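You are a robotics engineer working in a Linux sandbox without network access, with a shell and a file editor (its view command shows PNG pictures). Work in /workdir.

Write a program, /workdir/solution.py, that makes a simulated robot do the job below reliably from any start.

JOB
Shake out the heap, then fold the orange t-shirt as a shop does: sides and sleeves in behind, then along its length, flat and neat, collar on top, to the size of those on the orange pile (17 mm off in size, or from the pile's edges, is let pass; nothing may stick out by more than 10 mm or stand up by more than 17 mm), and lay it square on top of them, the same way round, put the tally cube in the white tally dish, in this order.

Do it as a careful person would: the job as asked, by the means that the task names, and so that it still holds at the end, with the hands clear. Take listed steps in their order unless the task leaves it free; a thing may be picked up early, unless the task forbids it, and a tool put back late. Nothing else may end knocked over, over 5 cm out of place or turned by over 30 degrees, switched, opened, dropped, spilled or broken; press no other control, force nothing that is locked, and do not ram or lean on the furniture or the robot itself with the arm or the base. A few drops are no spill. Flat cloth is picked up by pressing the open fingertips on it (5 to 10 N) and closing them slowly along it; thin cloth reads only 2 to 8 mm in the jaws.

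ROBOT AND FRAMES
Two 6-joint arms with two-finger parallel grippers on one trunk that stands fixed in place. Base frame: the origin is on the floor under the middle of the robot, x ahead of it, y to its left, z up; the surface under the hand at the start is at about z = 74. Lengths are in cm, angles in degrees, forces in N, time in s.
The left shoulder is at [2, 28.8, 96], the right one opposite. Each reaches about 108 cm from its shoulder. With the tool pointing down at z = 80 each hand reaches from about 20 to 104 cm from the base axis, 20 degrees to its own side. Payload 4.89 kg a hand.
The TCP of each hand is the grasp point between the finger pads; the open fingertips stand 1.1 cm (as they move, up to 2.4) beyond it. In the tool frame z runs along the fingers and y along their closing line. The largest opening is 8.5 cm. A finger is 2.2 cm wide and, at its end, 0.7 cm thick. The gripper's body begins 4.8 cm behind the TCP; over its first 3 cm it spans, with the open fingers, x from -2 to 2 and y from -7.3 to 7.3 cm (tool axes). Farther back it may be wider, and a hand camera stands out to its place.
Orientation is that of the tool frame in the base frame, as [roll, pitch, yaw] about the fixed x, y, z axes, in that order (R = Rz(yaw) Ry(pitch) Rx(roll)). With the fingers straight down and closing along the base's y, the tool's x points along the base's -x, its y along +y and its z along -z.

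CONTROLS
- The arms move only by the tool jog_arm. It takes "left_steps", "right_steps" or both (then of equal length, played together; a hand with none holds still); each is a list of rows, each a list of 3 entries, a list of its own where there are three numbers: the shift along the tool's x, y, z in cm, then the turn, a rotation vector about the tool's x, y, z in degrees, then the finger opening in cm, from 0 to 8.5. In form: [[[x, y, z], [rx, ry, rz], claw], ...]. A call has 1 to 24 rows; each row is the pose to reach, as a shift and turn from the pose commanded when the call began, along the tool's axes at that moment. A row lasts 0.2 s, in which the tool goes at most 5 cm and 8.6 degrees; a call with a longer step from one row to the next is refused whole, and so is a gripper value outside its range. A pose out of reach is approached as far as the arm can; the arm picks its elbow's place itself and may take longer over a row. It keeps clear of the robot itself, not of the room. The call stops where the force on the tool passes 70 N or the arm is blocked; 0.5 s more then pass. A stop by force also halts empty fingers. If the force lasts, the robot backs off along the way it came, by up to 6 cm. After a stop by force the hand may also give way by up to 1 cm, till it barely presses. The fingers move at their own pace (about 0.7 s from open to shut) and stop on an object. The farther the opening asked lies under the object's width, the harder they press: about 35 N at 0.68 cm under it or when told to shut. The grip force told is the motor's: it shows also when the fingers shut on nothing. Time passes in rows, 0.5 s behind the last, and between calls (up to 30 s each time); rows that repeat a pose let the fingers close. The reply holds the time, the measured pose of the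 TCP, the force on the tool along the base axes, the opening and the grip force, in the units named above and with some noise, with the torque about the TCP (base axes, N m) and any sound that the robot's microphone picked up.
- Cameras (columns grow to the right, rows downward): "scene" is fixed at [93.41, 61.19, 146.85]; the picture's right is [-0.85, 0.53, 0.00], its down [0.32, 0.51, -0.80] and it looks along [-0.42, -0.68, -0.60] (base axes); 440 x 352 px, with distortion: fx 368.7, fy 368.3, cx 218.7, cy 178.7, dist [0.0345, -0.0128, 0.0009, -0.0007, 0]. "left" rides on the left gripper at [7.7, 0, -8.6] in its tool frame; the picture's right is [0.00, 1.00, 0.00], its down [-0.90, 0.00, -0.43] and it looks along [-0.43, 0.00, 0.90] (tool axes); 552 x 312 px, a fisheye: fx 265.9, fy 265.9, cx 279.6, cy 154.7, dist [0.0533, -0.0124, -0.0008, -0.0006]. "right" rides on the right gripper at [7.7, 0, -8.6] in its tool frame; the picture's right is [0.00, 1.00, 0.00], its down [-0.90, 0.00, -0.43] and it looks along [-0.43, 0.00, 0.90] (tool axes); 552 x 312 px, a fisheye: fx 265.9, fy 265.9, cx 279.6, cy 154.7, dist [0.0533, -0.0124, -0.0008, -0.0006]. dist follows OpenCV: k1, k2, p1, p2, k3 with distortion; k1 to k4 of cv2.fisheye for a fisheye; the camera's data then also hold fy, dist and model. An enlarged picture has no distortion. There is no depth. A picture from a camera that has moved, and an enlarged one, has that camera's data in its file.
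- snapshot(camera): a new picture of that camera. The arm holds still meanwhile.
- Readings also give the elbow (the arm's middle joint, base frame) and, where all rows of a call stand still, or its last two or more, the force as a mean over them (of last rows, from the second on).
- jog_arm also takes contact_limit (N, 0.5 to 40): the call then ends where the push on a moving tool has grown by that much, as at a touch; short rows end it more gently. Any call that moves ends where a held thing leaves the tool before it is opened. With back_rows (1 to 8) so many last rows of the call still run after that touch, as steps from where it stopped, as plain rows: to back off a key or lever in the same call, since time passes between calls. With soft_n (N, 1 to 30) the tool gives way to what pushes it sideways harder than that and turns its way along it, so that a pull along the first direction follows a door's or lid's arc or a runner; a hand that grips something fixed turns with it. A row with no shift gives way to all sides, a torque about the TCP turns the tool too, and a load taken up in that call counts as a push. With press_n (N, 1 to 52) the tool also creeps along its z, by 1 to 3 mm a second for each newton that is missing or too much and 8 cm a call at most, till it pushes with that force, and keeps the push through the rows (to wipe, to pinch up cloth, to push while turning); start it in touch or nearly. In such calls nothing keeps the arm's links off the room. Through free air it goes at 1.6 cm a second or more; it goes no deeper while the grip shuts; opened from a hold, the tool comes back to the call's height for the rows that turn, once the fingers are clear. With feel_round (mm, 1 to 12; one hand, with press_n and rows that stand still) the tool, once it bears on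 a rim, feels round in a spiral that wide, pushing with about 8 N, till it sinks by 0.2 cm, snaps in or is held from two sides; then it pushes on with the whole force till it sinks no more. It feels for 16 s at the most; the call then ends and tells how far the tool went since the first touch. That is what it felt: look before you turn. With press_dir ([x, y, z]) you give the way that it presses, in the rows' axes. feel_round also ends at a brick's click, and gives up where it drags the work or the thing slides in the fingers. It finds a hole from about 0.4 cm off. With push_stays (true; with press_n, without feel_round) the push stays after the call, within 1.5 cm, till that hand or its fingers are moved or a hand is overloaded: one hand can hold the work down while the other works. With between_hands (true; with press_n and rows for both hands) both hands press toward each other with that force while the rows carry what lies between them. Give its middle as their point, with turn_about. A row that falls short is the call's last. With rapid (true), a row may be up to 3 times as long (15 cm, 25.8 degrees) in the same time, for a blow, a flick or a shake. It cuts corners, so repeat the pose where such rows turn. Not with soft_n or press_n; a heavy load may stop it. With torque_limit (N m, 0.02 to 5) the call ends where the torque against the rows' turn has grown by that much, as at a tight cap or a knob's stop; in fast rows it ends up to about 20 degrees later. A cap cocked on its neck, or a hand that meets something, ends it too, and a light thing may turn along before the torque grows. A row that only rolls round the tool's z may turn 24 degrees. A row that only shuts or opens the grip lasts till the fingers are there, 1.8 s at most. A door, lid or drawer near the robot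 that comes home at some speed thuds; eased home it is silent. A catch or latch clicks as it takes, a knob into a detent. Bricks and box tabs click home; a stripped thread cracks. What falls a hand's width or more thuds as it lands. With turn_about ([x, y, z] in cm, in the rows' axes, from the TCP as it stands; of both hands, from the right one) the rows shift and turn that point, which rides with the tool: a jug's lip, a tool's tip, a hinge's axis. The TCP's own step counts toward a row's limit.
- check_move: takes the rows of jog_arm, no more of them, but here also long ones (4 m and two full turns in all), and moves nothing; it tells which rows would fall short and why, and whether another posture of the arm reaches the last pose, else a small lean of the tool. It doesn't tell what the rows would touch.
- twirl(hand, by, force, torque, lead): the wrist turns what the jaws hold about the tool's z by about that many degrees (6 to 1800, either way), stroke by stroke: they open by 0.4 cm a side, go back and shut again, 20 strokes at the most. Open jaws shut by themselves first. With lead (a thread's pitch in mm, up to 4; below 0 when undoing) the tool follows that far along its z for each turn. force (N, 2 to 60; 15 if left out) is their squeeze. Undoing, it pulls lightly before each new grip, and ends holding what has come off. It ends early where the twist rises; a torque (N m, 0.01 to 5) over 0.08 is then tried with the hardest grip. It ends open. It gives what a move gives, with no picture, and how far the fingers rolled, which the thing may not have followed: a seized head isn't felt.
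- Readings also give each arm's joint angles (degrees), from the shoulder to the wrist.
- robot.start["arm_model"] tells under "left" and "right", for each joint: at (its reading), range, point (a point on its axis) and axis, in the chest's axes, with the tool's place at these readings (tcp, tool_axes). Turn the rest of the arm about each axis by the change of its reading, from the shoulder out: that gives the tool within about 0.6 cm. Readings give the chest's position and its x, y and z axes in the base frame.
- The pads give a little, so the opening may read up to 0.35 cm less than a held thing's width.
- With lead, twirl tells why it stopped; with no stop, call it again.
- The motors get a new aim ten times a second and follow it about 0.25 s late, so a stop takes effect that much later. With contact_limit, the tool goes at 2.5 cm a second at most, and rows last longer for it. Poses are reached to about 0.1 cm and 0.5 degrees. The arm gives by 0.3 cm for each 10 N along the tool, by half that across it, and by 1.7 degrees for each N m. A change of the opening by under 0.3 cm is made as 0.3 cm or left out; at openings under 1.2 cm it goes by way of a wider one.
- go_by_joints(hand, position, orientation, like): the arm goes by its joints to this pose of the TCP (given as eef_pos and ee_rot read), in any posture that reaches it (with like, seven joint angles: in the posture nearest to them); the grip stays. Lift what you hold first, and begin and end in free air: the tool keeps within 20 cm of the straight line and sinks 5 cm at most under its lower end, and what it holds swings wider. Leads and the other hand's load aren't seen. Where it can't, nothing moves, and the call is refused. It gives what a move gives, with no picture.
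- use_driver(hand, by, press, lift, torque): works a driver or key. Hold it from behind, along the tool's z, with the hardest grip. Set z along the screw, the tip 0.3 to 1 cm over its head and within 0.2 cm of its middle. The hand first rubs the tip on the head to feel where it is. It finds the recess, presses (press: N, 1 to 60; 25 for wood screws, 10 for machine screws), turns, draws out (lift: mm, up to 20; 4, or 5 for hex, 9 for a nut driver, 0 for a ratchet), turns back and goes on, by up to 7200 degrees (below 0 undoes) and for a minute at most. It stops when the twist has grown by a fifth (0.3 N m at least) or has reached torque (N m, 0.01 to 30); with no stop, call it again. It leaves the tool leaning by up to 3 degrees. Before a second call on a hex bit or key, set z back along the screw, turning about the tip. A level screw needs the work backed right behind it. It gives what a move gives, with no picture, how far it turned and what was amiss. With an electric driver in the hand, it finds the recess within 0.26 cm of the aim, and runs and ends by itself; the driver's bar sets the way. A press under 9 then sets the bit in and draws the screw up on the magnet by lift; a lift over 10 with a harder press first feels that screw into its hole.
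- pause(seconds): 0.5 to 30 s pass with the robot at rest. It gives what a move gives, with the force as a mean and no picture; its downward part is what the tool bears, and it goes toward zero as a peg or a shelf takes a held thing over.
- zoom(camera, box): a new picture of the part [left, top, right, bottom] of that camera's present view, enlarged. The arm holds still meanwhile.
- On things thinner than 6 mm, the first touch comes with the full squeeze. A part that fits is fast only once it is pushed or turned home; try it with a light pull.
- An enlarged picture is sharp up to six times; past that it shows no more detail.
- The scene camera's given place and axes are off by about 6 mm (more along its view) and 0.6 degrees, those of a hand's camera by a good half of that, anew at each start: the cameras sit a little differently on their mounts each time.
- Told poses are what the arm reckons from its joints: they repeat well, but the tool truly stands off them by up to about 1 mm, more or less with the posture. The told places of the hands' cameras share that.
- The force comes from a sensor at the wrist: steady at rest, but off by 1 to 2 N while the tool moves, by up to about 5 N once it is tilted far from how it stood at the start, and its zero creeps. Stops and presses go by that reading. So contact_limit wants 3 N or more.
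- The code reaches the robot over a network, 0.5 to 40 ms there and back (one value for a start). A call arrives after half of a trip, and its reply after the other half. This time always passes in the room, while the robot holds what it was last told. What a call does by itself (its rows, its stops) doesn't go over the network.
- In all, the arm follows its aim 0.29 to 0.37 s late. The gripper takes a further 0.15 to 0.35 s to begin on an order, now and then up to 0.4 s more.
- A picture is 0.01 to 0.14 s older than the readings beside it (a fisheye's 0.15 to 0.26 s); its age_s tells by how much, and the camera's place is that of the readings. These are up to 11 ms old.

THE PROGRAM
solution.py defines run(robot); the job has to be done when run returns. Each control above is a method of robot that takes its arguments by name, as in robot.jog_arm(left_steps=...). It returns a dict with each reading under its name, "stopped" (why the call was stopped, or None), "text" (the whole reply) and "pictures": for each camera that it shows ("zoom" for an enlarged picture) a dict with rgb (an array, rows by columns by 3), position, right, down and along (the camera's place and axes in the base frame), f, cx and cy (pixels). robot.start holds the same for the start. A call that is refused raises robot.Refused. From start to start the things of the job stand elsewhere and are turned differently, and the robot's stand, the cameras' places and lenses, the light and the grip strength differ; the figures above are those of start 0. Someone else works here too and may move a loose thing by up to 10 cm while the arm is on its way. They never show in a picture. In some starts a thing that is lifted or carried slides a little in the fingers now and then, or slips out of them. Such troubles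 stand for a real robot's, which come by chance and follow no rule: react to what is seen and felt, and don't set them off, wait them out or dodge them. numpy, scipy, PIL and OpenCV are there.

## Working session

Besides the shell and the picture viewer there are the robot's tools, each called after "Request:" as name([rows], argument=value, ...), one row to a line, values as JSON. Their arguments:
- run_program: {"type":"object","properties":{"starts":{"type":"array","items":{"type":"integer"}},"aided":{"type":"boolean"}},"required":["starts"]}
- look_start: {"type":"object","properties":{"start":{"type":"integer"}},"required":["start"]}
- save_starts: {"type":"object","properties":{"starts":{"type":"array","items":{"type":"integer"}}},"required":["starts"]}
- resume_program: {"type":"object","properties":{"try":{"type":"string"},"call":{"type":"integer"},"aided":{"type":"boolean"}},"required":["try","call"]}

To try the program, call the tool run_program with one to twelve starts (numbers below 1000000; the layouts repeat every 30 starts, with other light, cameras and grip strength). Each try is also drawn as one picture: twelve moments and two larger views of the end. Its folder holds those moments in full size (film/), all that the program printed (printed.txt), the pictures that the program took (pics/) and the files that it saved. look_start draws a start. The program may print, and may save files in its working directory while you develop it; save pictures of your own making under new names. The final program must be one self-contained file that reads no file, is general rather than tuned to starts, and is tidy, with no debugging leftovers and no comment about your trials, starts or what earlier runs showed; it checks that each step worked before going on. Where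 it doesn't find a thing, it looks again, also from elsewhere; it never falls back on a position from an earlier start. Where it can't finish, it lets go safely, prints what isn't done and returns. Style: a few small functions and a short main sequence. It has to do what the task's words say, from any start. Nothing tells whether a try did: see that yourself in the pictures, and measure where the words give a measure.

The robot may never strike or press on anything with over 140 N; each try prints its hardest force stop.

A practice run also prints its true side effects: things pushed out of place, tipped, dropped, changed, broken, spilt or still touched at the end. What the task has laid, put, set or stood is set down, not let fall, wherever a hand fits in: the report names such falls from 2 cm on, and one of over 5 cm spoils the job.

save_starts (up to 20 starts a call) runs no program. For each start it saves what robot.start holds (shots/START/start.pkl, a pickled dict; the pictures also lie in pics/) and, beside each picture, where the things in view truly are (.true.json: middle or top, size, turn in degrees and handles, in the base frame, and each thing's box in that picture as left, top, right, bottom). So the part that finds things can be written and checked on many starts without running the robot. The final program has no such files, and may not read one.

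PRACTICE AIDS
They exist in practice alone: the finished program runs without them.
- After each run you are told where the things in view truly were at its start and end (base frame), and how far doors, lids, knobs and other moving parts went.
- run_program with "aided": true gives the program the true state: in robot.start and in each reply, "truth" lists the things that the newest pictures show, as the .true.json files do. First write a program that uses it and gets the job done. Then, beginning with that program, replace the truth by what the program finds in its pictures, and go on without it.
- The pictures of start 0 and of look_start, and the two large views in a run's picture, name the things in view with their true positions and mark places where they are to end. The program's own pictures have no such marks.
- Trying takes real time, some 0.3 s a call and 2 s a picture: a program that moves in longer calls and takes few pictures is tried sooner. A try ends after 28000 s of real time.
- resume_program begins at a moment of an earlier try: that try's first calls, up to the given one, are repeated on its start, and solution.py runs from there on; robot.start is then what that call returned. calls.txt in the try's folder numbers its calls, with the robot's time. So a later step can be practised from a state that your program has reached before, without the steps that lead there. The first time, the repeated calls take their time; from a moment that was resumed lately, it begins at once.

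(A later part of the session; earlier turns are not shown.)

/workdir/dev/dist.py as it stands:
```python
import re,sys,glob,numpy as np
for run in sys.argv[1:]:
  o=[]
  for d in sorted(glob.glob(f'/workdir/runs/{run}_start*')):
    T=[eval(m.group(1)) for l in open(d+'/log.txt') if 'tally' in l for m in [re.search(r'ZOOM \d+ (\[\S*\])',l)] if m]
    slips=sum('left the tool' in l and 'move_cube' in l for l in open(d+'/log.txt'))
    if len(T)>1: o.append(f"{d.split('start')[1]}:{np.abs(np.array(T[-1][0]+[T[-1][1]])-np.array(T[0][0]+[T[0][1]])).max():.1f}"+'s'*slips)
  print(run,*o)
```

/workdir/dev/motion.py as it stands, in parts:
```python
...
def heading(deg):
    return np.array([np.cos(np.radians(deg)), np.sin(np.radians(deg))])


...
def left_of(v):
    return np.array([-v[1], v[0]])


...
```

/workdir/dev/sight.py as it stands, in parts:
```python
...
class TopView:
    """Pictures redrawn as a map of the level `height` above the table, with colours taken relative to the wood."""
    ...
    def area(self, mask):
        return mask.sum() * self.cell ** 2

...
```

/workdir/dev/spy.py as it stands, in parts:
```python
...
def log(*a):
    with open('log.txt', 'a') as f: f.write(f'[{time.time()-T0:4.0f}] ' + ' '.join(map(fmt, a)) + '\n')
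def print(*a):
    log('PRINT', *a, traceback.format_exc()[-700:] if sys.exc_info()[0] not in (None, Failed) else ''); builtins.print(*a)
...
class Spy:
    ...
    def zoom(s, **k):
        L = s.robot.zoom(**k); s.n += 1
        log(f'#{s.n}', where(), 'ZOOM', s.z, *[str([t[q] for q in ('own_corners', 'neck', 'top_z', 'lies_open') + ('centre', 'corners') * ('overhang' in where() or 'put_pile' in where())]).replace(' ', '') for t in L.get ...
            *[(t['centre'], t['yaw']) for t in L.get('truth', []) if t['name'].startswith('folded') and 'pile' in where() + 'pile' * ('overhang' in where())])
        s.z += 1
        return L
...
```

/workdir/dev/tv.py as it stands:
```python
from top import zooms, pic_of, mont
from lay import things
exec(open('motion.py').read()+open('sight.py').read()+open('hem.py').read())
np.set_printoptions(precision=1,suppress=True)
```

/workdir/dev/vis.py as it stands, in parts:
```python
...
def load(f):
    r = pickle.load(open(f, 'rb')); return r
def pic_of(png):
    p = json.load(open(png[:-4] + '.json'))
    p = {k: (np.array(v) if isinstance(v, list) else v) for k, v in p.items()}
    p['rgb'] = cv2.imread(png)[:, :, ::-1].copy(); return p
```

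View /workdir/m.png

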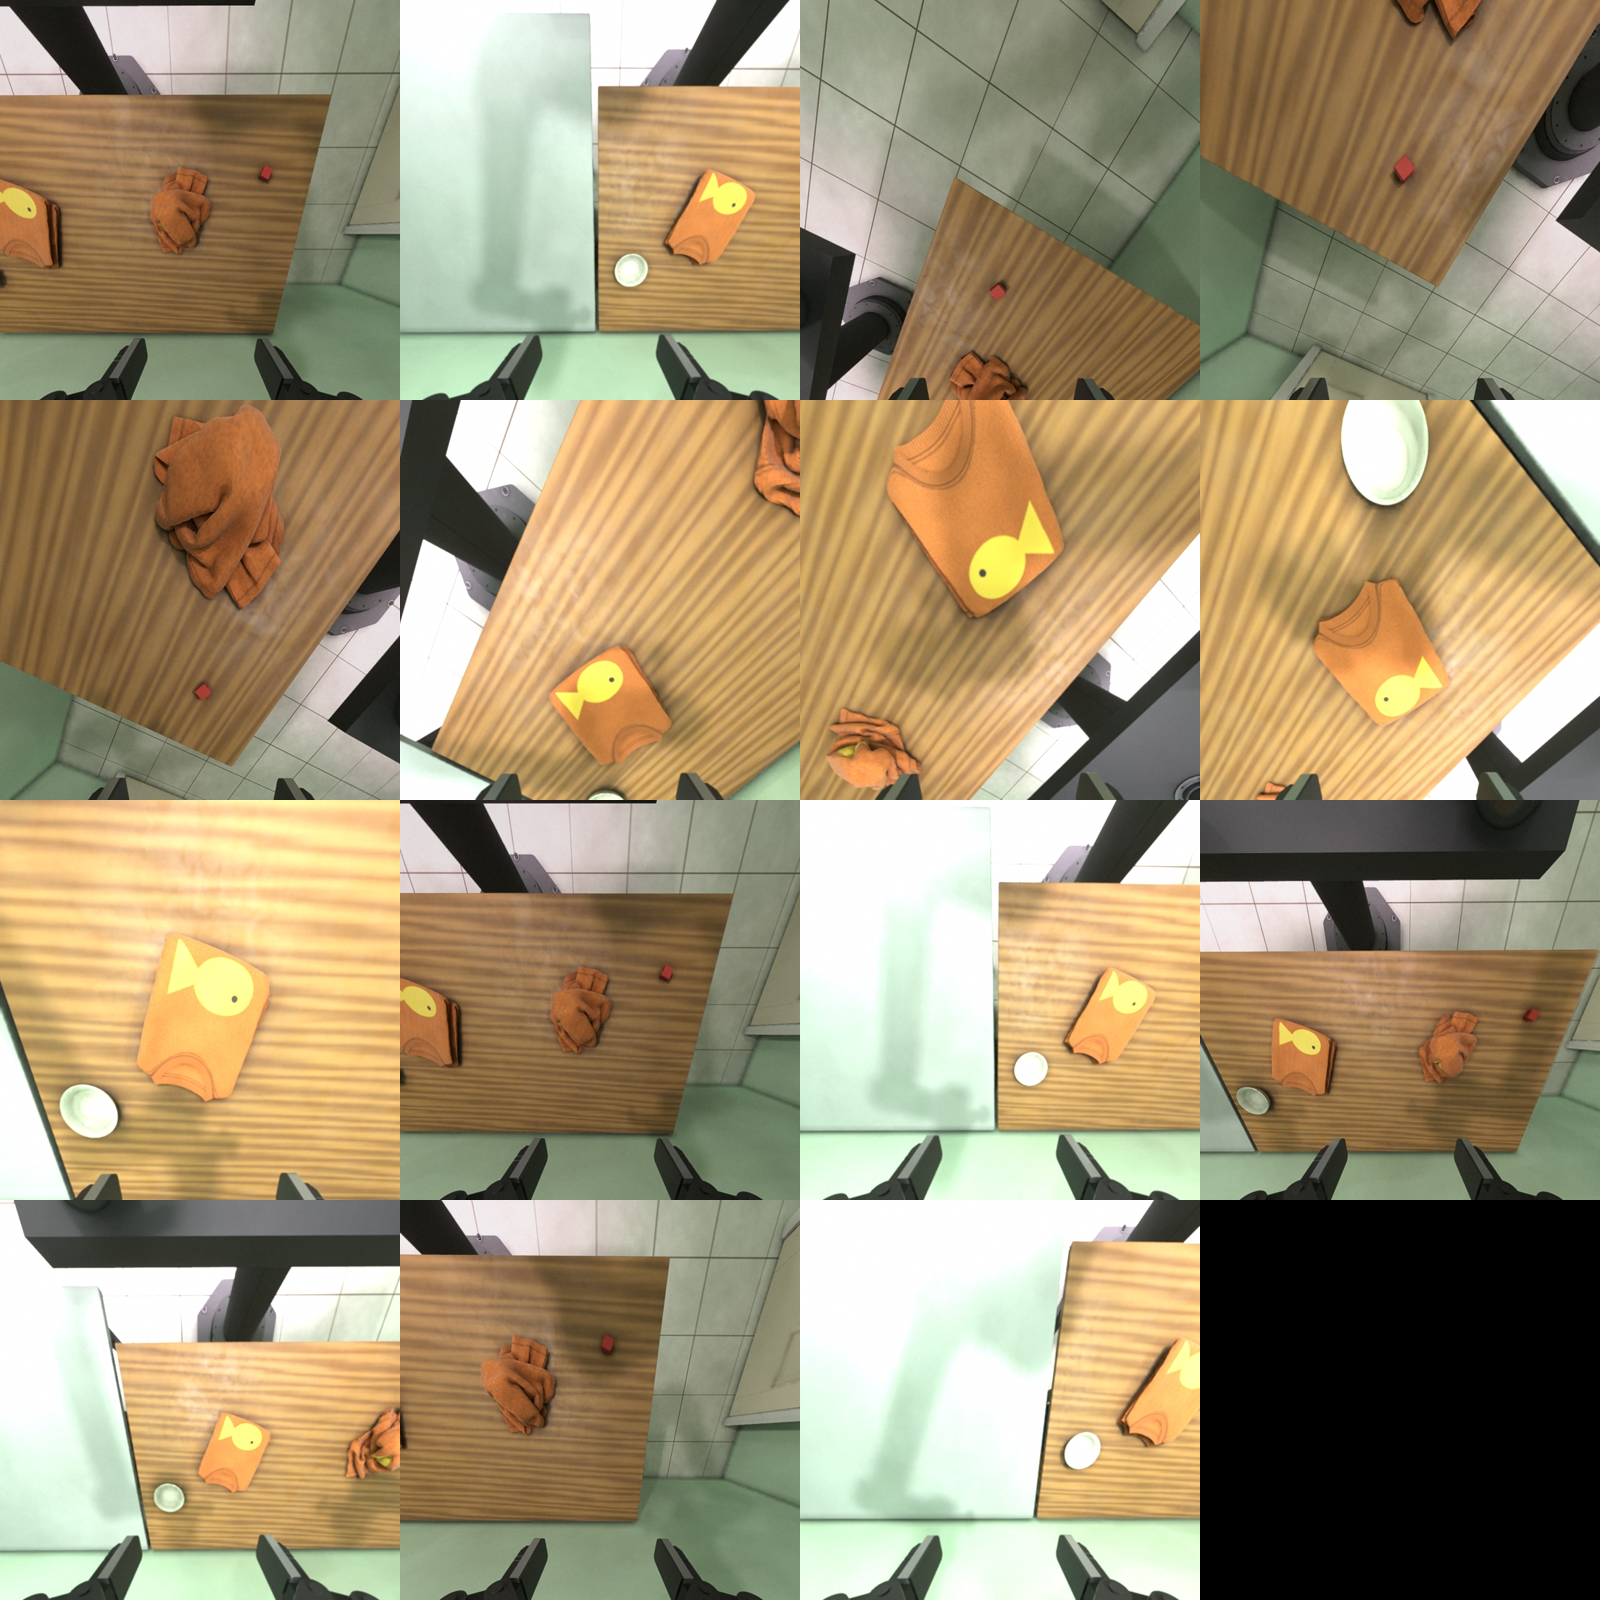

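```bash
cd /workdir/dev; cat expo.py; echo ------; cat aug.py; echo ------; cat top.py | head -30; cat > t.py <<'E'
exec(open('tv.py').read())
import glob
from PIL import Image
fs=sorted(glob.glob('/workdir/runs/038_start1337/pics/*zoom.png'))
ims=[]
for k,c,half in ((8,(57.8,-11.2),28),(1,(57.8,-11.2),28),(10,(57.8,-11.2),28),(12,(57.8,-11.2),28),(5,(52,-9),14)):
    p=pic_of(fs[k]); v=TopView([p],c,half,4.2)
    d=v.xy-[58,-11.1]; up=heading(-20); u,n=d@up,d@left_of(up)
    shirt=(u>-1)&(u<5)&(abs(n)<7); wood=(np.hypot(u,n)>16)&(np.hypot(u,n)<20); pr=(abs(u+6)<1.5)&(abs(n-1)<2)
    print(k,'shirt',np.percentile(v.red[shirt],[2,50,98]).round(3).tolist(),'wood',np.percentile(v.red[wood],[2,50,98]).round(3).tolist(),'print',[round(float(np.median(x[pr])),2) for x in (v.red,v.yellow,v.light)], 'yellow shirt/wood',np.percentile(v.yellow[shirt],[2,50,98]).round(2).tolist(),np.percentile(v.yellow[wood],[2,50,98]).round(2).tolist(), v.area(v.orange), v.area(v.print))
    print(np.median(p['rgb'][250:330,250:330].reshape(-1,3),0), np.percentile(p['rgb'][100:400,400:500].reshape(-1,3),[5,50,95],axis=0).tolist())
    ims.append(cv2.resize(np.vstack([np.clip(128+x*s,0,255) for x,s in ((v.red,500),(v.yellow,300),(v.orange-0.5+0.4*v.print,250))]).astype(np.uint8),(320,960)))
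cv2.imwrite('/workdir/m.png',np.hstack(ims))
E
python3 t.py
```

```text
import glob,json,numpy as np,cv2,os,pickle
R={}
for d in sorted(glob.glob('/workdir/shots/*'),key=lambda d:int(os.path.basename(d))):
    s=int(os.path.basename(d))
    for h in ('left','right'):
        im=cv2.imread(f'{d}/pics/000_{h}.png')[...,::-1].astype(np.float32)
        r,g,b=np.log(np.moveaxis(cv2.GaussianBlur(im,(0,0),1)+4,-1,0))
        brown=(r-b>0.5)&(r-g>0.13)
        if brown.sum()<3000: continue
        m=np.median((r-g)[brown]); w=brown&(abs(r-g-m)<0.05)
        R[s,h]=(np.exp(np.percentile(r[w],75))-4,np.median((r-g)[w]),np.median((g-b)[w]),(im[...,0]>250).mean(),brown.mean())
pickle.dump(R,open('expo.pkl','wb'))
A=np.array(list(R.values())); K=list(R)
print(len(A)); print(np.percentile(A,[0,2,10,50,90,98,100],axis=0).round(2))
for j,n in enumerate(('bright','r-g','g-b')):
    o=np.argsort(A[:,j]); print(n,'low',[(K[i][0],K[i][1][0],round(A[i,j],2)) for i in o[:8]]); print(n,'high',[(K[i][0],K[i][1][0],round(A[i,j],2)) for i in o[::-1][:10]])
print(R[56,'right'],R[26,'right'])
------
exec(open('tv.py').read())
import glob,re,os,pickle
from multiprocessing import Pool
def aug(p,g):
    q=dict(p); x=p['rgb']*np.array(g); q['rgb']=np.clip(x,0,255).round().astype(np.uint8); return q
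G=[(1,1,1),(1.25,1.25,1.25),(.7,.7,.7),(1.06,1,.93),(.93,1,1.08),(1.1,1.17,1.25)]
def one(d):
    s=int(d.split('start')[1]); T=things(s%30); c=lambda n: np.array((T[n].get('centre') or T[n]['top'])[:2])
    zs=sorted(glob.glob(d+'/pics/*zoom.png')); P0=[pic_of(z) for z in zs[:2]]; out=[]
    for g in G:
        P=[aug(p,g) for p in P0]
        low,high=(TopView(P,(65,0),np.array([55,115]),l,0.3) for l in (1.2,3.5))
        table=find_table(low); pile=find_pile(high); bad=[]
        if table is None or abs(np.ptp(table,axis=0)-[67.5,119]).max()>3: bad.append(('table',table.ravel().round().tolist()))
        if pile is None or np.linalg.norm(pile.middle-c('folded orange t-shirt'))>3: bad.append(('pile',pile))
        else:
            for n,f,t in (('orange t-shirt',find_shirt(low,pile),7),('tally cube',find_cube(low,table),3),('white tally dish',find_dish(low),4)):
                if f is None or np.linalg.norm(f[0]-c(n))>t: bad.append((n,f and f[0]-c(n)))
        extra=low.area(low.print&~((low.red < -0.06) & (low.yellow > 0.2)))
        if bad or extra>60: out.append(f'{s} {g} {bad} extra {extra:.0f}')
    return out
D={}
for d in sorted(glob.glob('/workdir/runs/01[279]_*')+glob.glob('/workdir/runs/02*')): D[int(d.split('start')[1])]=d
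if __name__=='__main__':
    with Pool(2) as P:
        for o in P.map(one,list(D.values())):
            for l in o: print(l)
    print(len(D))
------
import sys, glob
from vis import *
from mont import mont
def top(png, B, res, step=5):
    o=ortho(pic_of(png),*B,res=res,z=74.4)
    o=grid(o,*B,res,step)[:,:,::-1].copy()
    cv2.putText(o,png.split('/')[-3][4:]+' '+png.split('/')[-1][:3],(40,14),0,0.5,(255,255,255),1)
    return o
def zooms(run, s): return sorted(glob.glob(f'/workdir/runs/{run}_start{s}/pics/*zoom.png'))
8 shirt [0.003, 0.056, 0.211] wood [-0.147, -0.01, 0.025] print [-0.21, 0.02, 0.31] yellow shirt/wood [0.11, 0.15, 0.16] [-0.16, -0.03, 0.06] 78.9975 0.0
[255. 206. 112.] [[225.0, 177.0, 114.0], [254.0, 207.0, 134.0], [255.0, 232.0, 155.0]]
1 shirt [0.208, 0.214, 0.223] wood [-0.037, -0.001, 0.028] print [-0.23, 0.36, 0.5] yellow shirt/wood [0.11, 0.14, 0.16] [-0.12, -0.01, 0.07] 297.0675 68.96249999999999
[204. 171. 120.] [[162.0, 124.0, 72.0], [212.0, 158.0, 102.0], [255.0, 254.0, 128.0]]
10 shirt [0.05, 0.089, 0.209] wood [-0.082, -0.004, 0.03] print [-0.22, 0.09, 0.31] yellow shirt/wood [0.11, 0.14, 0.15] [-0.13, -0.01, 0.07] 103.86 0.0
[244. 206. 145.] [[198.0, 153.0, 91.0], [251.0, 192.0, 124.0], [255.0, 255.0, 155.0]]
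12 shirt [0.086, 0.129, 0.224] wood [-0.067, -0.003, 0.023] print [-0.21, 0.16, 0.37] yellow shirt/wood [0.13, 0.16, 0.17] [-0.17, -0.0, 0.07] 167.8725 4.95
[248. 202. 142.] [[187.0, 141.0, 86.0], [236.0, 194.0, 126.0], [255.0, 255.0, 255.0]]
5 shirt [0.195, 0.216, 0.223] wood [-0.032, -0.007, 0.022] print [-0.22, 0.55, 0.41] yellow shirt/wood [0.19, 0.24, 0.26] [-0.08, -0.02, 0.07] 269.34749999999997 66.42
[229. 184. 127.] [[178.0, 138.0, 85.0], [206.0, 162.0, 102.0], [230.0, 185.0, 116.0]]
```

View /workdir/m.png

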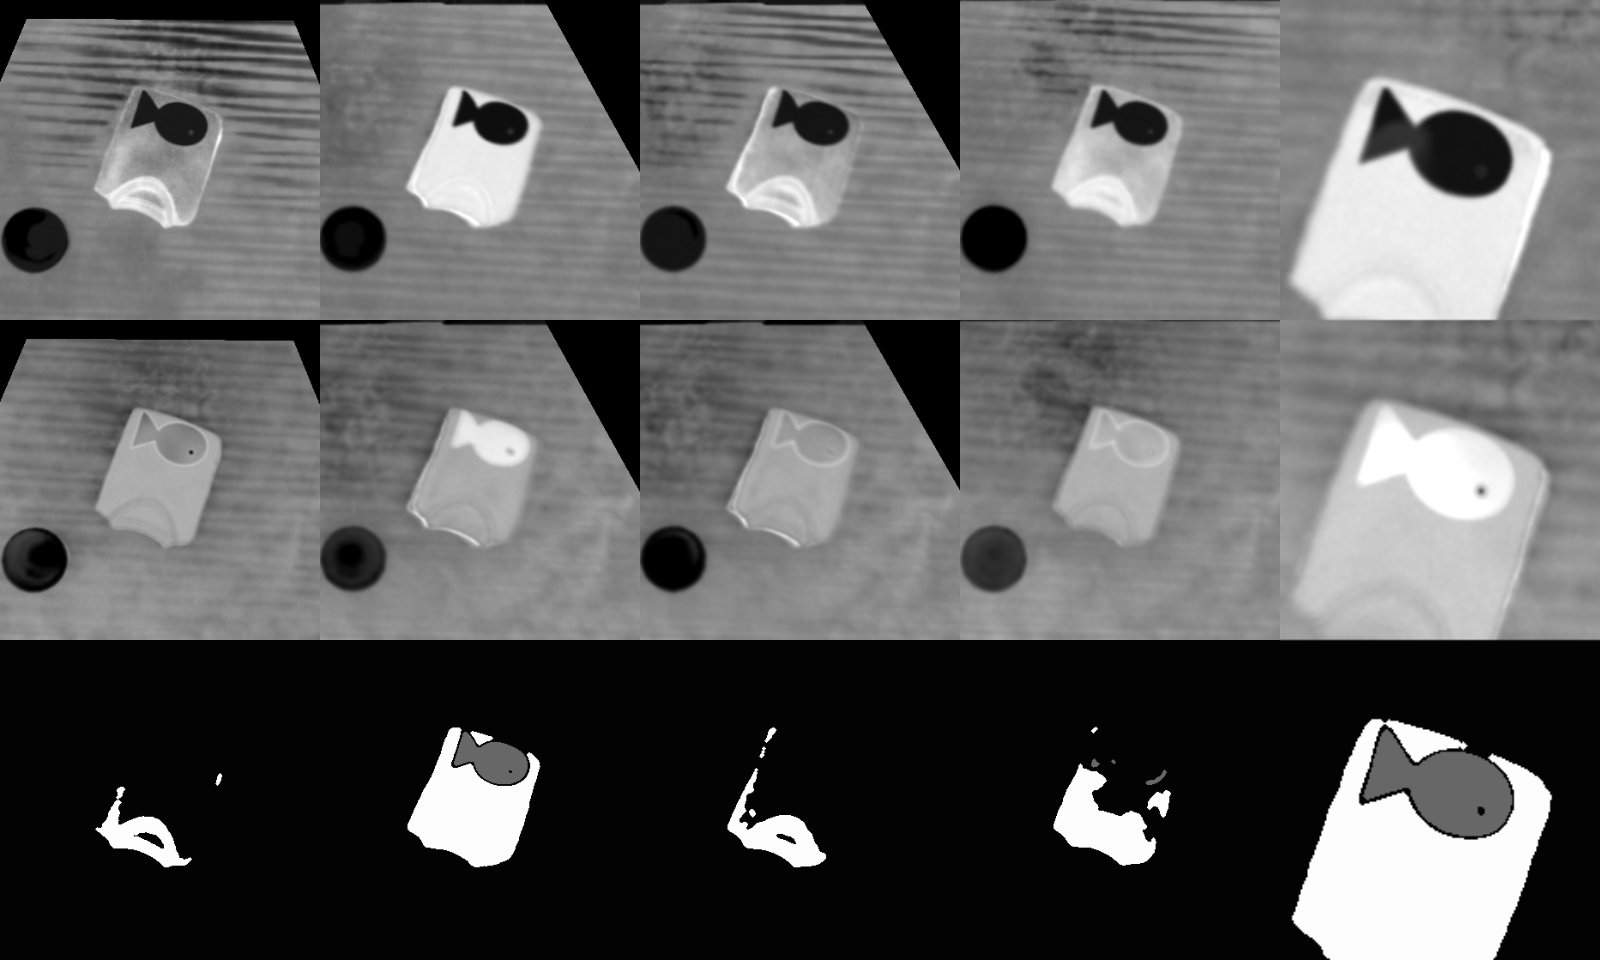

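```bash
cd /workdir/dev; cat > ex2.py <<'E'
import glob,json,numpy as np,cv2,re,pickle,os
from multiprocessing import Pool
D={}
for d in sorted(glob.glob('/workdir/runs/0*')):
    if os.path.exists(d+'/log.txt') and len(glob.glob(d+'/pics/*zoom.png'))>10: D.setdefault(int(d.split('start')[1]),[]).append(d)
def one(s):
    d=max(D[s],key=lambda d:len(glob.glob(d+'/pics/*zoom.png'))); out=[]
    for f in sorted(glob.glob(d+'/pics/*zoom.png')):
        j=json.load(open(f[:-3]+'json'))
        if j['position'][2]>140: continue
        im=cv2.imread(f)[::4,::4,::-1].astype(np.float32)
        r,g,b=np.log(np.moveaxis(im+4,-1,0))
        brown=(r-b>0.4)&(r-g>0.05)&(g>3.3)
        if brown.mean()<0.5: continue
        out.append((float(np.median(im[...,1][brown])),float((im[...,0][brown]>250).mean()),f))
    return s,out
with Pool(8) as P: R=dict(P.map(one,list(D)))
pickle.dump(R,open('ex2.pkl','wb'))
hi=sorted([(max(o)[0],round(max(o)[1],2),s,max(o)[2][14:]) for s,o in R.items() if o],reverse=True)
lo=sorted([(min(o)[0],s,min(o)[2][14:]) for s,o in R.items() if o])
print(len(hi)); print(*hi[:14],sep='\n'); print(*lo[:10],sep='\n'); print(np.percentile([h[0] for h in hi],[10,50,75,90,95]),np.percentile([h[0] for h in lo],[5,10,50,90]))
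E
python3 ex2.py; python3 fin.py 038 1298 1328 1358 1388 1333 1327 1331 1332 1334 1336 1341; python3 dist.py 038; python3 /tmp/w2.py 2>/dev/null | head -0; cd ..; python3 /tmp/w2.py | tr -d "'" | grep 038_
```

```text
99
(195.0, 0.45, 1337, '038_start1337/pics/025_zoom.png')
(151.0, 0.0, 1334, '038_start1334/pics/167_zoom.png')
(147.0, 0.04, 1294, '035_start1294/pics/047_zoom.png')
(146.0, 0.0, 1207, '031_start1207/pics/016_zoom.png')
(142.0, 0.01, 1260, '033_start1260/pics/151_zoom.png')
(139.0, 0.01, 1218, '031_start1218/pics/155_zoom.png')
(136.0, 0.0, 1264, '033_start1264/pics/017_zoom.png')
(135.0, 0.0, 1236, '032_start1236/pics/184_zoom.png')
(134.0, 0.01, 1268, '033_start1268/pics/026_zoom.png')
(134.0, 0.0, 1327, '038_start1327/pics/016_zoom.png')
(132.0, 0.0, 1295, '035_start1295/pics/155_zoom.png')
(132.0, 0.0, 1208, '031_start1208/pics/020_zoom.png')
(131.0, 0.01, 1200, '031_start1200/pics/026_zoom.png')
(130.0, 0.0, 1250, '032_start1250/pics/016_zoom.png')
(64.0, 2, '020_start2/pics/011_zoom.png')
(66.0, 1328, '038_start1328/pics/051_zoom.png')
(67.0, 1341, '038_start1341/pics/031_zoom.png')
(69.0, 1310, '035_start1310/pics/031_zoom.png')
(70.0, 3, '021_start3/pics/008_zoom.png')
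(70.0, 5, '020_start5/pics/143_zoom.png')
(72.0, 1268, '033_start1268/pics/050_zoom.png')
(72.0, 1303, '035_start1303/pics/060_zoom.png')
(73.0, 6, '020_start6/pics/011_zoom.png')
(73.0, 132, '019_start132/pics/024_zoom.png')
[100.6 113.  121.  132.4 139.3] [70.  73.  84.  99.6]
1298 22.0x17.4 21.2x17.1 near [-11.4   7.6 -10.1  -8.8] far [ 9.5  9.  11.3 -8.3] nk [11.   0.4] mid [-1.1 -0.1] top 81.5
1328 21.5x17.5 20.9x17.2 near [-11.5   7.8 -10.8  -8.5] far [ 9.7  7.2 10.8 -8.5] nk [10.5  0.3] mid [-1.4 -0.4] top 81.2
1358 21.5x17.5 21.0x17.5 near [-10.9   9.3 -11.7  -7.7] far [ 8.8  9.   9.7 -7.7] nk [9.5 1. ] mid [-2.2  0.3] top 81.4
1388 21.6x18.4 21.0x18.2 near [-10.7   8.9 -11.1  -9. ] far [ 9.3  9.4 11.3 -8. ] nk [10.9 -0.2] mid [-1.4  0.2] top 81.4
1333 21.8x16.9 21.4x16.8 near [-10.3   8.3 -11.   -7.8] far [10.8  7.7 10.2 -9.9] nk [11.1 -1.3] mid [-0.8 -0.3] top 81.5
1327 22.1x18.0 21.6x17.7 near [-10.6   9.1 -11.3  -8.7] far [ 9.9  9.1 10.6 -8.7] nk [10.7 -0.8] mid [-1.4 -0.2] top 81.4
1331 21.6x18.0 21.7x18.0 near [-11.    8.4 -11.3  -8.8] far [10.3  7.3  9.9 -9.5] nk [10.4 -1.7] mid [-1.6 -0.7] top 81.5
1332 21.7x18.4 21.2x18.2 near [-10.6   8.9 -11.7  -9.2] far [ 8.8  9.6 10.4 -7.9] nk [10.1  1. ] mid [-1.9 -0.4] top 81.8
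1334 21.7x18.1 21.5x17.8 near [-11.    8.2 -11.8  -7.8] far [ 9.1  8.9 10.3 -8.5] nk [10.2 -0.7] mid [-1.6 -0.1] top 81.5
1336 21.5x17.8 21.1x17.8 near [-10.7   9.2 -10.6  -9. ] far [ 9.5  7.9 10.8 -7.8] nk [10.4 -0.2] mid [-1.3 -0.2] top 81.3
1341 21.6x18.3 21.9x17.9 near [-11.5   8.1 -11.4  -9.1] far [ 9.2  8.8 11.  -8. ] nk [10.4 -0.1] mid [-1.9 -0.4] top 81.4
[-10.9   8.5 -11.2  -8.6   9.5   8.5  10.6  -8.4  10.5  -0.2  -1.5  -0.2  81.4]
[0.4 0.6 0.5 0.5 0.6 0.8 0.5 0.7 0.4 0.8 0.4 0.3 0.1]
038 1298:0.0 1327:0.0 1328:0.0 1331:0.0 1332:0.0 1333:0.0s 1334:0.0 1336:0.0 1341:0.0 1358:0.0 1388:0.0
038_start1331 [31.6, 31.4] span 28.8 [0.23, 0.23] body [43.85, 32.26] fl [0.23, 0.36] pk [21.56, 18.01] 0.1
038_start1332 [31.6, 31.7] span 28.9 [0.24, 0.29] body [43.56, 32.41] fl [0.29, 0.35] pk [21.73, 18.42] 0.3
038_start1336 [30.6, 31.7] span 28.5 [0.24, 0.32] body [43.58, 32.25] fl [0.36, 0.48] pk [21.53, 17.75] 0.0
038_start1341 [30.8, 31.7] span 28.8 [0.28, 0.36] body [42.98, 32.12] fl [0.4, 0.4] pk [21.61, 18.32] 0.2
038_start1327 [31.4, 31.8] span 29.3 [0.28, 0.28] body [42.9, 32.26] fl [0.32, 0.4] pk [22.1, 17.98] 0.6
038_start1388 [30.6, 31.8] span 29.0 [0.27, 0.31] body [42.86, 32.25] fl [0.44, 0.41] pk [21.61, 18.37] 0.6
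038_start1298 [30.9, 31.9] span 28.7 [0.27, 0.24] body [43.52, 32.56] fl [0.32, 0.41] pk [22.04, 17.41] 1.0
038_start1333 [30.9, 31.9] span 28.9 [0.24, 0.2] body [43.75, 32.93] fl [0.29, 0.33] pk [21.79, 16.85] 0.3
038_start1334 [31.5, 32.1] span 29.1 [0.24, 0.28] body [44.0, 32.7] fl [0.32, 0.32] pk [21.74, 18.14] 0.2
038_start1328 [31.3, 32.4] span 28.6 [0.27, 0.27] body [42.89, 32.42] fl [0.43, 0.39] pk [21.47, 17.5] 0.4
038_start1358 [31.3, 32.4] span 29.1 [0.32, 0.32] body [43.02, 32.56] fl [0.36, 0.43] pk [21.48, 17.54] 0.4
```

```bash
cd /workdir/dev; ls ../runs/038_start1337/pics | head -8; ls ../runs/038_start1337/film; python3 - <<'E'
import pickle,numpy as np
R=pickle.load(open('ex2.pkl','rb'))
import json
for s in (1337,1334,1294,1207,1328,1341):
    print(s,[(int(g),'LR'[json.load(open(f[:-3]+'json'))['position'][1]<0]) for g,c,f in R[s]])
E=pickle.load(open('expo.pkl','rb'))
A=np.array(list(E.values())); print(len(A),np.percentile(A,[0,1,10,50,90,99,100],axis=0).round(2))
E
```

```text
000_left.json
000_left.png
000_right.json
000_right.png
000_scene.json
000_scene.png
002_zoom.json
002_zoom.png
00_0s.png
01_9s.png
02_9s.png
03_14s.png
04_24s.png
05_24s.png
06_33s.png
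07_33s.png
08_42s.png
09_48s.png
10_48s.png
11_53s.png
1337 [(103, 'L'), (164, 'R'), (151, 'R'), (171, 'R'), (195, 'R')]
1334 [(123, 'L'), (125, 'R'), (106, 'R'), (120, 'R'), (134, 'L'), (112, 'L'), (139, 'L'), (110, 'L'), (127, 'L'), (128, 'L'), (132, 'R'), (132, 'L'), (120, 'R'), (136, 'L'), (117, 'R'), (129, 'R'), (122, 'L'), (142, 'R'), (133, 'L'), (134, 'R'), (151, 'L'), (136, 'L'), (128, 'R'), (147, 'R')]
1294 [(133, 'L'), (123, 'R'), (113, 'R'), (102, 'R'), (126, 'R'), (140, 'R'), (116, 'R'), (127, 'R'), (147, 'R'), (132, 'R'), (144, 'R'), (140, 'R'), (136, 'R'), (122, 'R'), (146, 'R'), (136, 'R'), (145, 'R'), (134, 'R'), (121, 'R'), (144, 'R'), (140, 'L'), (136, 'R'), (123, 'R')]
1207 [(120, 'L'), (146, 'R'), (122, 'R'), (132, 'R'), (112, 'R'), (112, 'L'), (104, 'L'), (113, 'L'), (118, 'L'), (122, 'L'), (108, 'L'), (115, 'L'), (114, 'L'), (109, 'R'), (115, 'L'), (106, 'R'), (131, 'R'), (106, 'L'), (119, 'R'), (119, 'L'), (124, 'R'), (124, 'R')]
1328 [(91, 'L'), (74, 'L'), (82, 'R'), (100, 'L'), (97, 'L'), (92, 'L'), (96, 'L'), (66, 'L'), (105, 'L'), (99, 'L'), (110, 'L'), (95, 'L'), (104, 'L'), (93, 'L'), (97, 'L'), (104, 'L'), (77, 'R'), (83, 'L'), (78, 'R'), (93, 'L'), (86, 'R'), (78, 'R')]
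1341 [(93, 'L'), (92, 'L'), (100, 'R'), (85, 'R'), (90, 'R'), (92, 'L'), (67, 'L'), (85, 'L'), (90, 'L'), (91, 'L'), (87, 'L'), (86, 'R'), (91, 'L'), (90, 'R'), (92, 'L'), (89, 'R'), (81, 'R'), (95, 'L'), (91, 'R'), (102, 'L'), (91, 'R'), (87, 'R')]
334 [[1.0172e+02 1.5000e-01 3.7000e-01 0.0000e+00 2.3000e-01]
 [1.1341e+02 1.7000e-01 3.7000e-01 0.0000e+00 2.7000e-01]
 [1.2935e+02 2.1000e-01 4.2000e-01 0.0000e+00 4.8000e-01]
 [1.4921e+02 2.6000e-01 4.7000e-01 0.0000e+00 6.1000e-01]
 [1.7301e+02 3.0000e-01 5.2000e-01 1.0000e-02 7.0000e-01]
 [1.9907e+02 3.3000e-01 5.7000e-01 5.0000e-02 7.7000e-01]
 [2.2463e+02 3.9000e-01 6.0000e-01 8.0000e-02 7.9000e-01]]
```

View /workdir/runs/038_start1337/film.png

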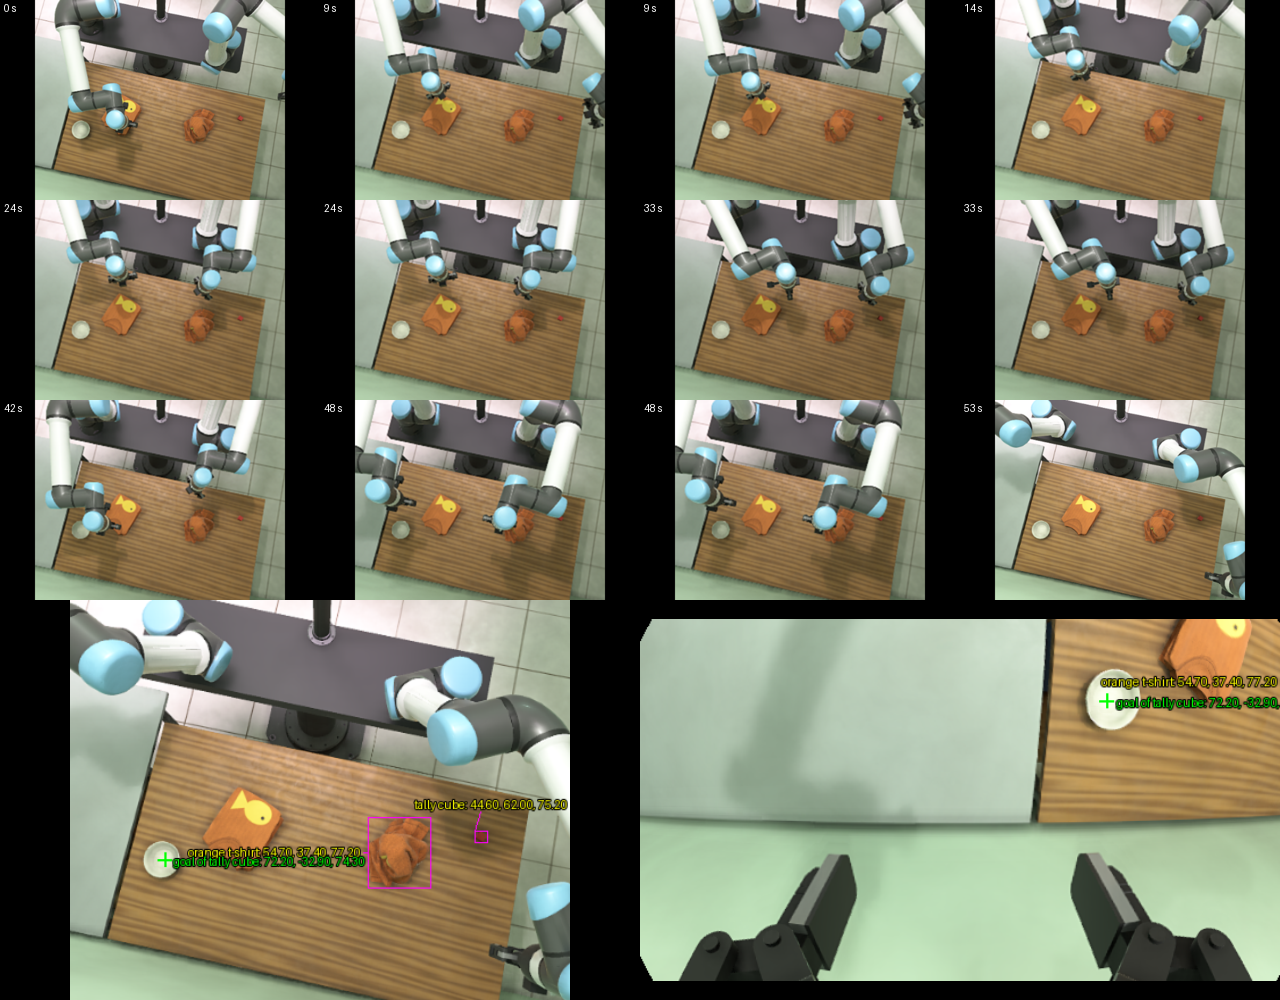

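```bash
cd /workdir/dev; ls; cat sight.py
```

```text
acts.py
alltab.py
aug.py
b.sh
base.py
cal.py
cal2.py
cols.pkl
cols.py
core.py
devhooks.py
dist.py
e1.py
e2.py
e3.py
e4.py
e5.py
e6.py
e7.py
edit.py
ev.py
ev2.py
ex2.pkl
ex2.py
exp.py
exp0.py
expo.pkl
expo.py
fin.py
hands.py
hands_v1.py
hands_v2.py
hands_v3.py
hands_v4.py
hands_v5.py
hem.py
hemv.py
hw.py
job.py
job_v1.py
job_v2.py
job_v3.py
job_v4.py
job_v5.py
lay.py
lf.py
log.txt
lt.py
lt2.py
mk.sh
mkvar.py
mock.py
mont.py
motion.py
motion_v3.py
motion_v4.py
motion_v5.py
pk.py
plan_test.py
probe.py
pt2.py
pt3.py
rel.py
rt.py
sh2.py
sheet.py
sight.py
sight_v3.py
sight_v4.py
sight_v5.py
skew.py
spy.py
stereo.py
survey_test.py
sv.py
t.py
tables.pkl
top.py
tv.py
var.py
vis.py
wood.py
wood2.py
# ---------------------------------------------------------------- Finding things in pictures

class TopView:
    """Pictures redrawn as a map of the level `height` above the table, with colours taken relative to the wood."""

    def __init__(self, pictures, centre, half, height=0.4, cell=0.15):
        self.origin, self.cell = np.asarray(centre, float) - half, cell
        self.xy = self.origin + cell * np.moveaxis(np.indices((np.ones(2) * 2 * half / cell).astype(int)), 0, -1)
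        nearest = np.argmin([np.linalg.norm(self.xy - p['position'][:2], axis=-1) for p in pictures], axis=0)
        self.red, self.yellow, self.light = np.choose(nearest, [self.colours(p, height) for p in pictures])
        self.orange = ndimage.binary_opening((self.red > 0.125) & (self.light > -2.0), iterations=round(0.3 / cell))
        washed_out = (self.red < -0.16) & (self.yellow > -0.12) & (self.light > 0.45)
        self.print = ndimage.binary_opening((self.red < -0.06) & (self.yellow > 0.2) | washed_out, iterations=round(0.3 / cell))

    def colours(self, picture, height):
        """Redness, yellowness and lightness over those of the wood, which is the least red of the browns round the map's middle."""
        ray = np.dstack([self.xy, np.full(self.xy.shape[:2], TABLE + height)]) - picture['position']
        scale = picture['f'] / np.maximum(ray @ picture['along'], 1e-3)
        u, v = ray @ picture['right'] * scale + picture['cx'], ray @ picture['down'] * scale + picture['cy']
        r, g, b = np.log(np.moveaxis(cv2.GaussianBlur(picture['rgb'].astype(np.float32), (0, 0), 1.0) + 4, -1, 0))
        red, yellow, light = (cv2.remap(c, np.float32(u), np.float32(v), cv2.INTER_LINEAR, borderValue=-3.0) for c in (r - g, g - b, g))
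        brown = (red > 0.03) & (yellow > 0.2) & (np.linalg.norm(self.xy - self.xy.mean((0, 1)), axis=-1) < 32)
        brown &= abs(yellow - (np.median(yellow[brown]) if brown.any() else 0)) < 0.2
        counts, edges = np.histogram(red[brown], 50, (0.0, 1.0))
        counts = ndimage.gaussian_filter1d(counts.astype(float), 1.5)
        peak = np.flatnonzero((counts == ndimage.maximum_filter1d(counts, 9)) & (counts >= 0.2 * counts.max()))[0]
        wood = brown & (abs(red - edges[peak] - 0.01) < 0.05)
        return [c - (np.median(c[wood]) if wood.any() else 1.0) for c in (red, yellow, light)]

    def area(self, mask):
        return mask.sum() * self.cell ** 2

    def middle(self, mask):
        return self.xy[mask].mean(0)

    def blobs(self, mask, least, most=np.inf):
        labels, _ = ndimage.label(mask)
        areas = np.bincount(labels.ravel()) * self.cell ** 2
        return [ndimage.binary_fill_holes(labels == k) for k in range(1, len(areas)) if least < areas[k] < most]

    def outline(self, mask):
        contours, _ = cv2.findContours(mask.astype(np.uint8), cv2.RETR_EXTERNAL, cv2.CHAIN_APPROX_NONE)
        return self.origin + self.cell * max(contours, key=len)[:, 0, ::-1]

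    def sample(self, image, xy):
        return ndimage.map_coordinates(image, np.moveaxis((xy - self.origin) / self.cell, -1, 0), order=1, mode='nearest')

    def depth(self, mask):
        return (ndimage.distance_transform_edt(mask) - ndimage.distance_transform_edt(~mask)) * self.cell

    def cloths(self, where=True):
        return self.blobs(ndimage.binary_closing(self.orange | self.print, iterations=2) & where, 150)


def find_table(view):
    """The near right and the far left corner of the table top."""
    wood = (view.red > -0.1) & (view.yellow > -0.35)
    top = max(view.blobs(ndimage.binary_opening(wood, iterations=4), 500), key=np.sum, default=None)
    if top is None:
        return None
    xs, ys = view.xy[top.sum(1) > 0.5 * top.sum(1).max(), 0, 0], view.xy[0, top.sum(0) > 0.5 * top.sum(0).max(), 1]
    return np.array([[xs.min(), ys.min()], [xs.max(), ys.max()]])


def find_cube(view, table):
    spots = [m for m in view.blobs(view.orange & (view.red > 0.28), 2.5, 25)
             if np.all(abs(view.middle(m) - table.mean(0)) < np.ptp(table, axis=0) / 2)
             and np.median(view.red[ndimage.binary_dilation(m, iterations=round(2 / view.cell)) & ~m]) < 0.12]
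    if not spots:
        return None
    cube = max(spots, key=lambda m: view.red[m].mean())
    return view.middle(cube), cv2.minAreaRect(view.outline(cube).astype(np.float32))[2]


def find_dish(view, radius=5.5):
    pale = ((view.red < -0.13) & (view.yellow < -0.2) & (view.light > -0.4)).astype(np.float32)
    wood = (abs(view.red) < 0.1).astype(np.float32)
    steps = np.arange(-round(9 / view.cell), round(9 / view.cell) + 1) * view.cell
    r = np.hypot(*np.meshgrid(steps, steps))
    disc, ring = np.float32(r < radius), np.float32((r > radius) & (r < radius + 3))
    score = cv2.filter2D(pale, -1, disc / disc.sum()) + cv2.filter2D(wood, -1, ring / ring.sum())
    return (view.xy[np.unravel_index(score.argmax(), score.shape)], radius) if score.max() > 1.4 else None


def fit_box(outline, up):
    """Middle, lengthwise direction, length and width of a folded shirt; its sides give the direction."""
    up = heading(wrap(cv2.minAreaRect(outline.astype(np.float32))[2], angle(up), 90))
    for _ in range(2):
        u, n = outline @ up, outline @ left_of(up)
        u, n = u - (u.max() + u.min()) / 2, n - (n.max() + n.min()) / 2
        sides = [(abs(u) < 0.7 * u.max()) & (s * n > 0.5 * n.max()) for s in (1, -1)]
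        up = unit(up + np.mean([np.polyfit(u[side], n[side], 1)[0] for side in sides]) * left_of(up))
    u, n = outline @ up, outline @ left_of(up)
    left, right = (np.median(n[side]) for side in sides)
    low, high = np.percentile(u, [3, 99])
    return Box((low + high) / 2 * up + (left + right) / 2 * left_of(up), up, high - low, left - right)


def squareness(view, mask):
    return view.area(mask) / np.prod(cv2.minAreaRect(view.outline(mask).astype(np.float32))[1])


def find_pile(view):
    """The pile is the squarest cloth with a print on it; the print lies away from the collar."""
    piles = [m for m in view.cloths() if view.area(m & view.print) > 35 and squareness(view, m) > 0.8 and view.area(m) < 750]
    if not piles:
        return None
    pile = max(piles, key=lambda m: squareness(view, m))
    return fit_box(view.outline(pile), view.middle(pile) - view.middle(pile & view.print))


def find_shirt(view, pile):
    offset = view.xy - pile.middle
    on_pile = (abs(offset @ pile.up) < pile.length / 2 + 2) & (abs(offset @ left_of(pile.up)) < pile.width / 2 + 2)
    shirt = max(view.cloths(~on_pile), key=np.sum, default=None)
    return None if shirt is None else (view.middle(shirt), view, shirt)


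def far_ends(outline, ignored):
    """The two points that lie farthest apart, left one first, not counting the way along `ignored`."""
    hull = cv2.convexHull(outline.astype(np.float32))[:, 0]
    flat = hull - np.outer(hull @ ignored, ignored)
    gaps = np.linalg.norm(flat[:, None] - flat, axis=-1)
    ends = hull[list(np.unravel_index(gaps.argmax(), gaps.shape))].astype(float)
    return ends[np.argsort(-ends[:, 1])]
```

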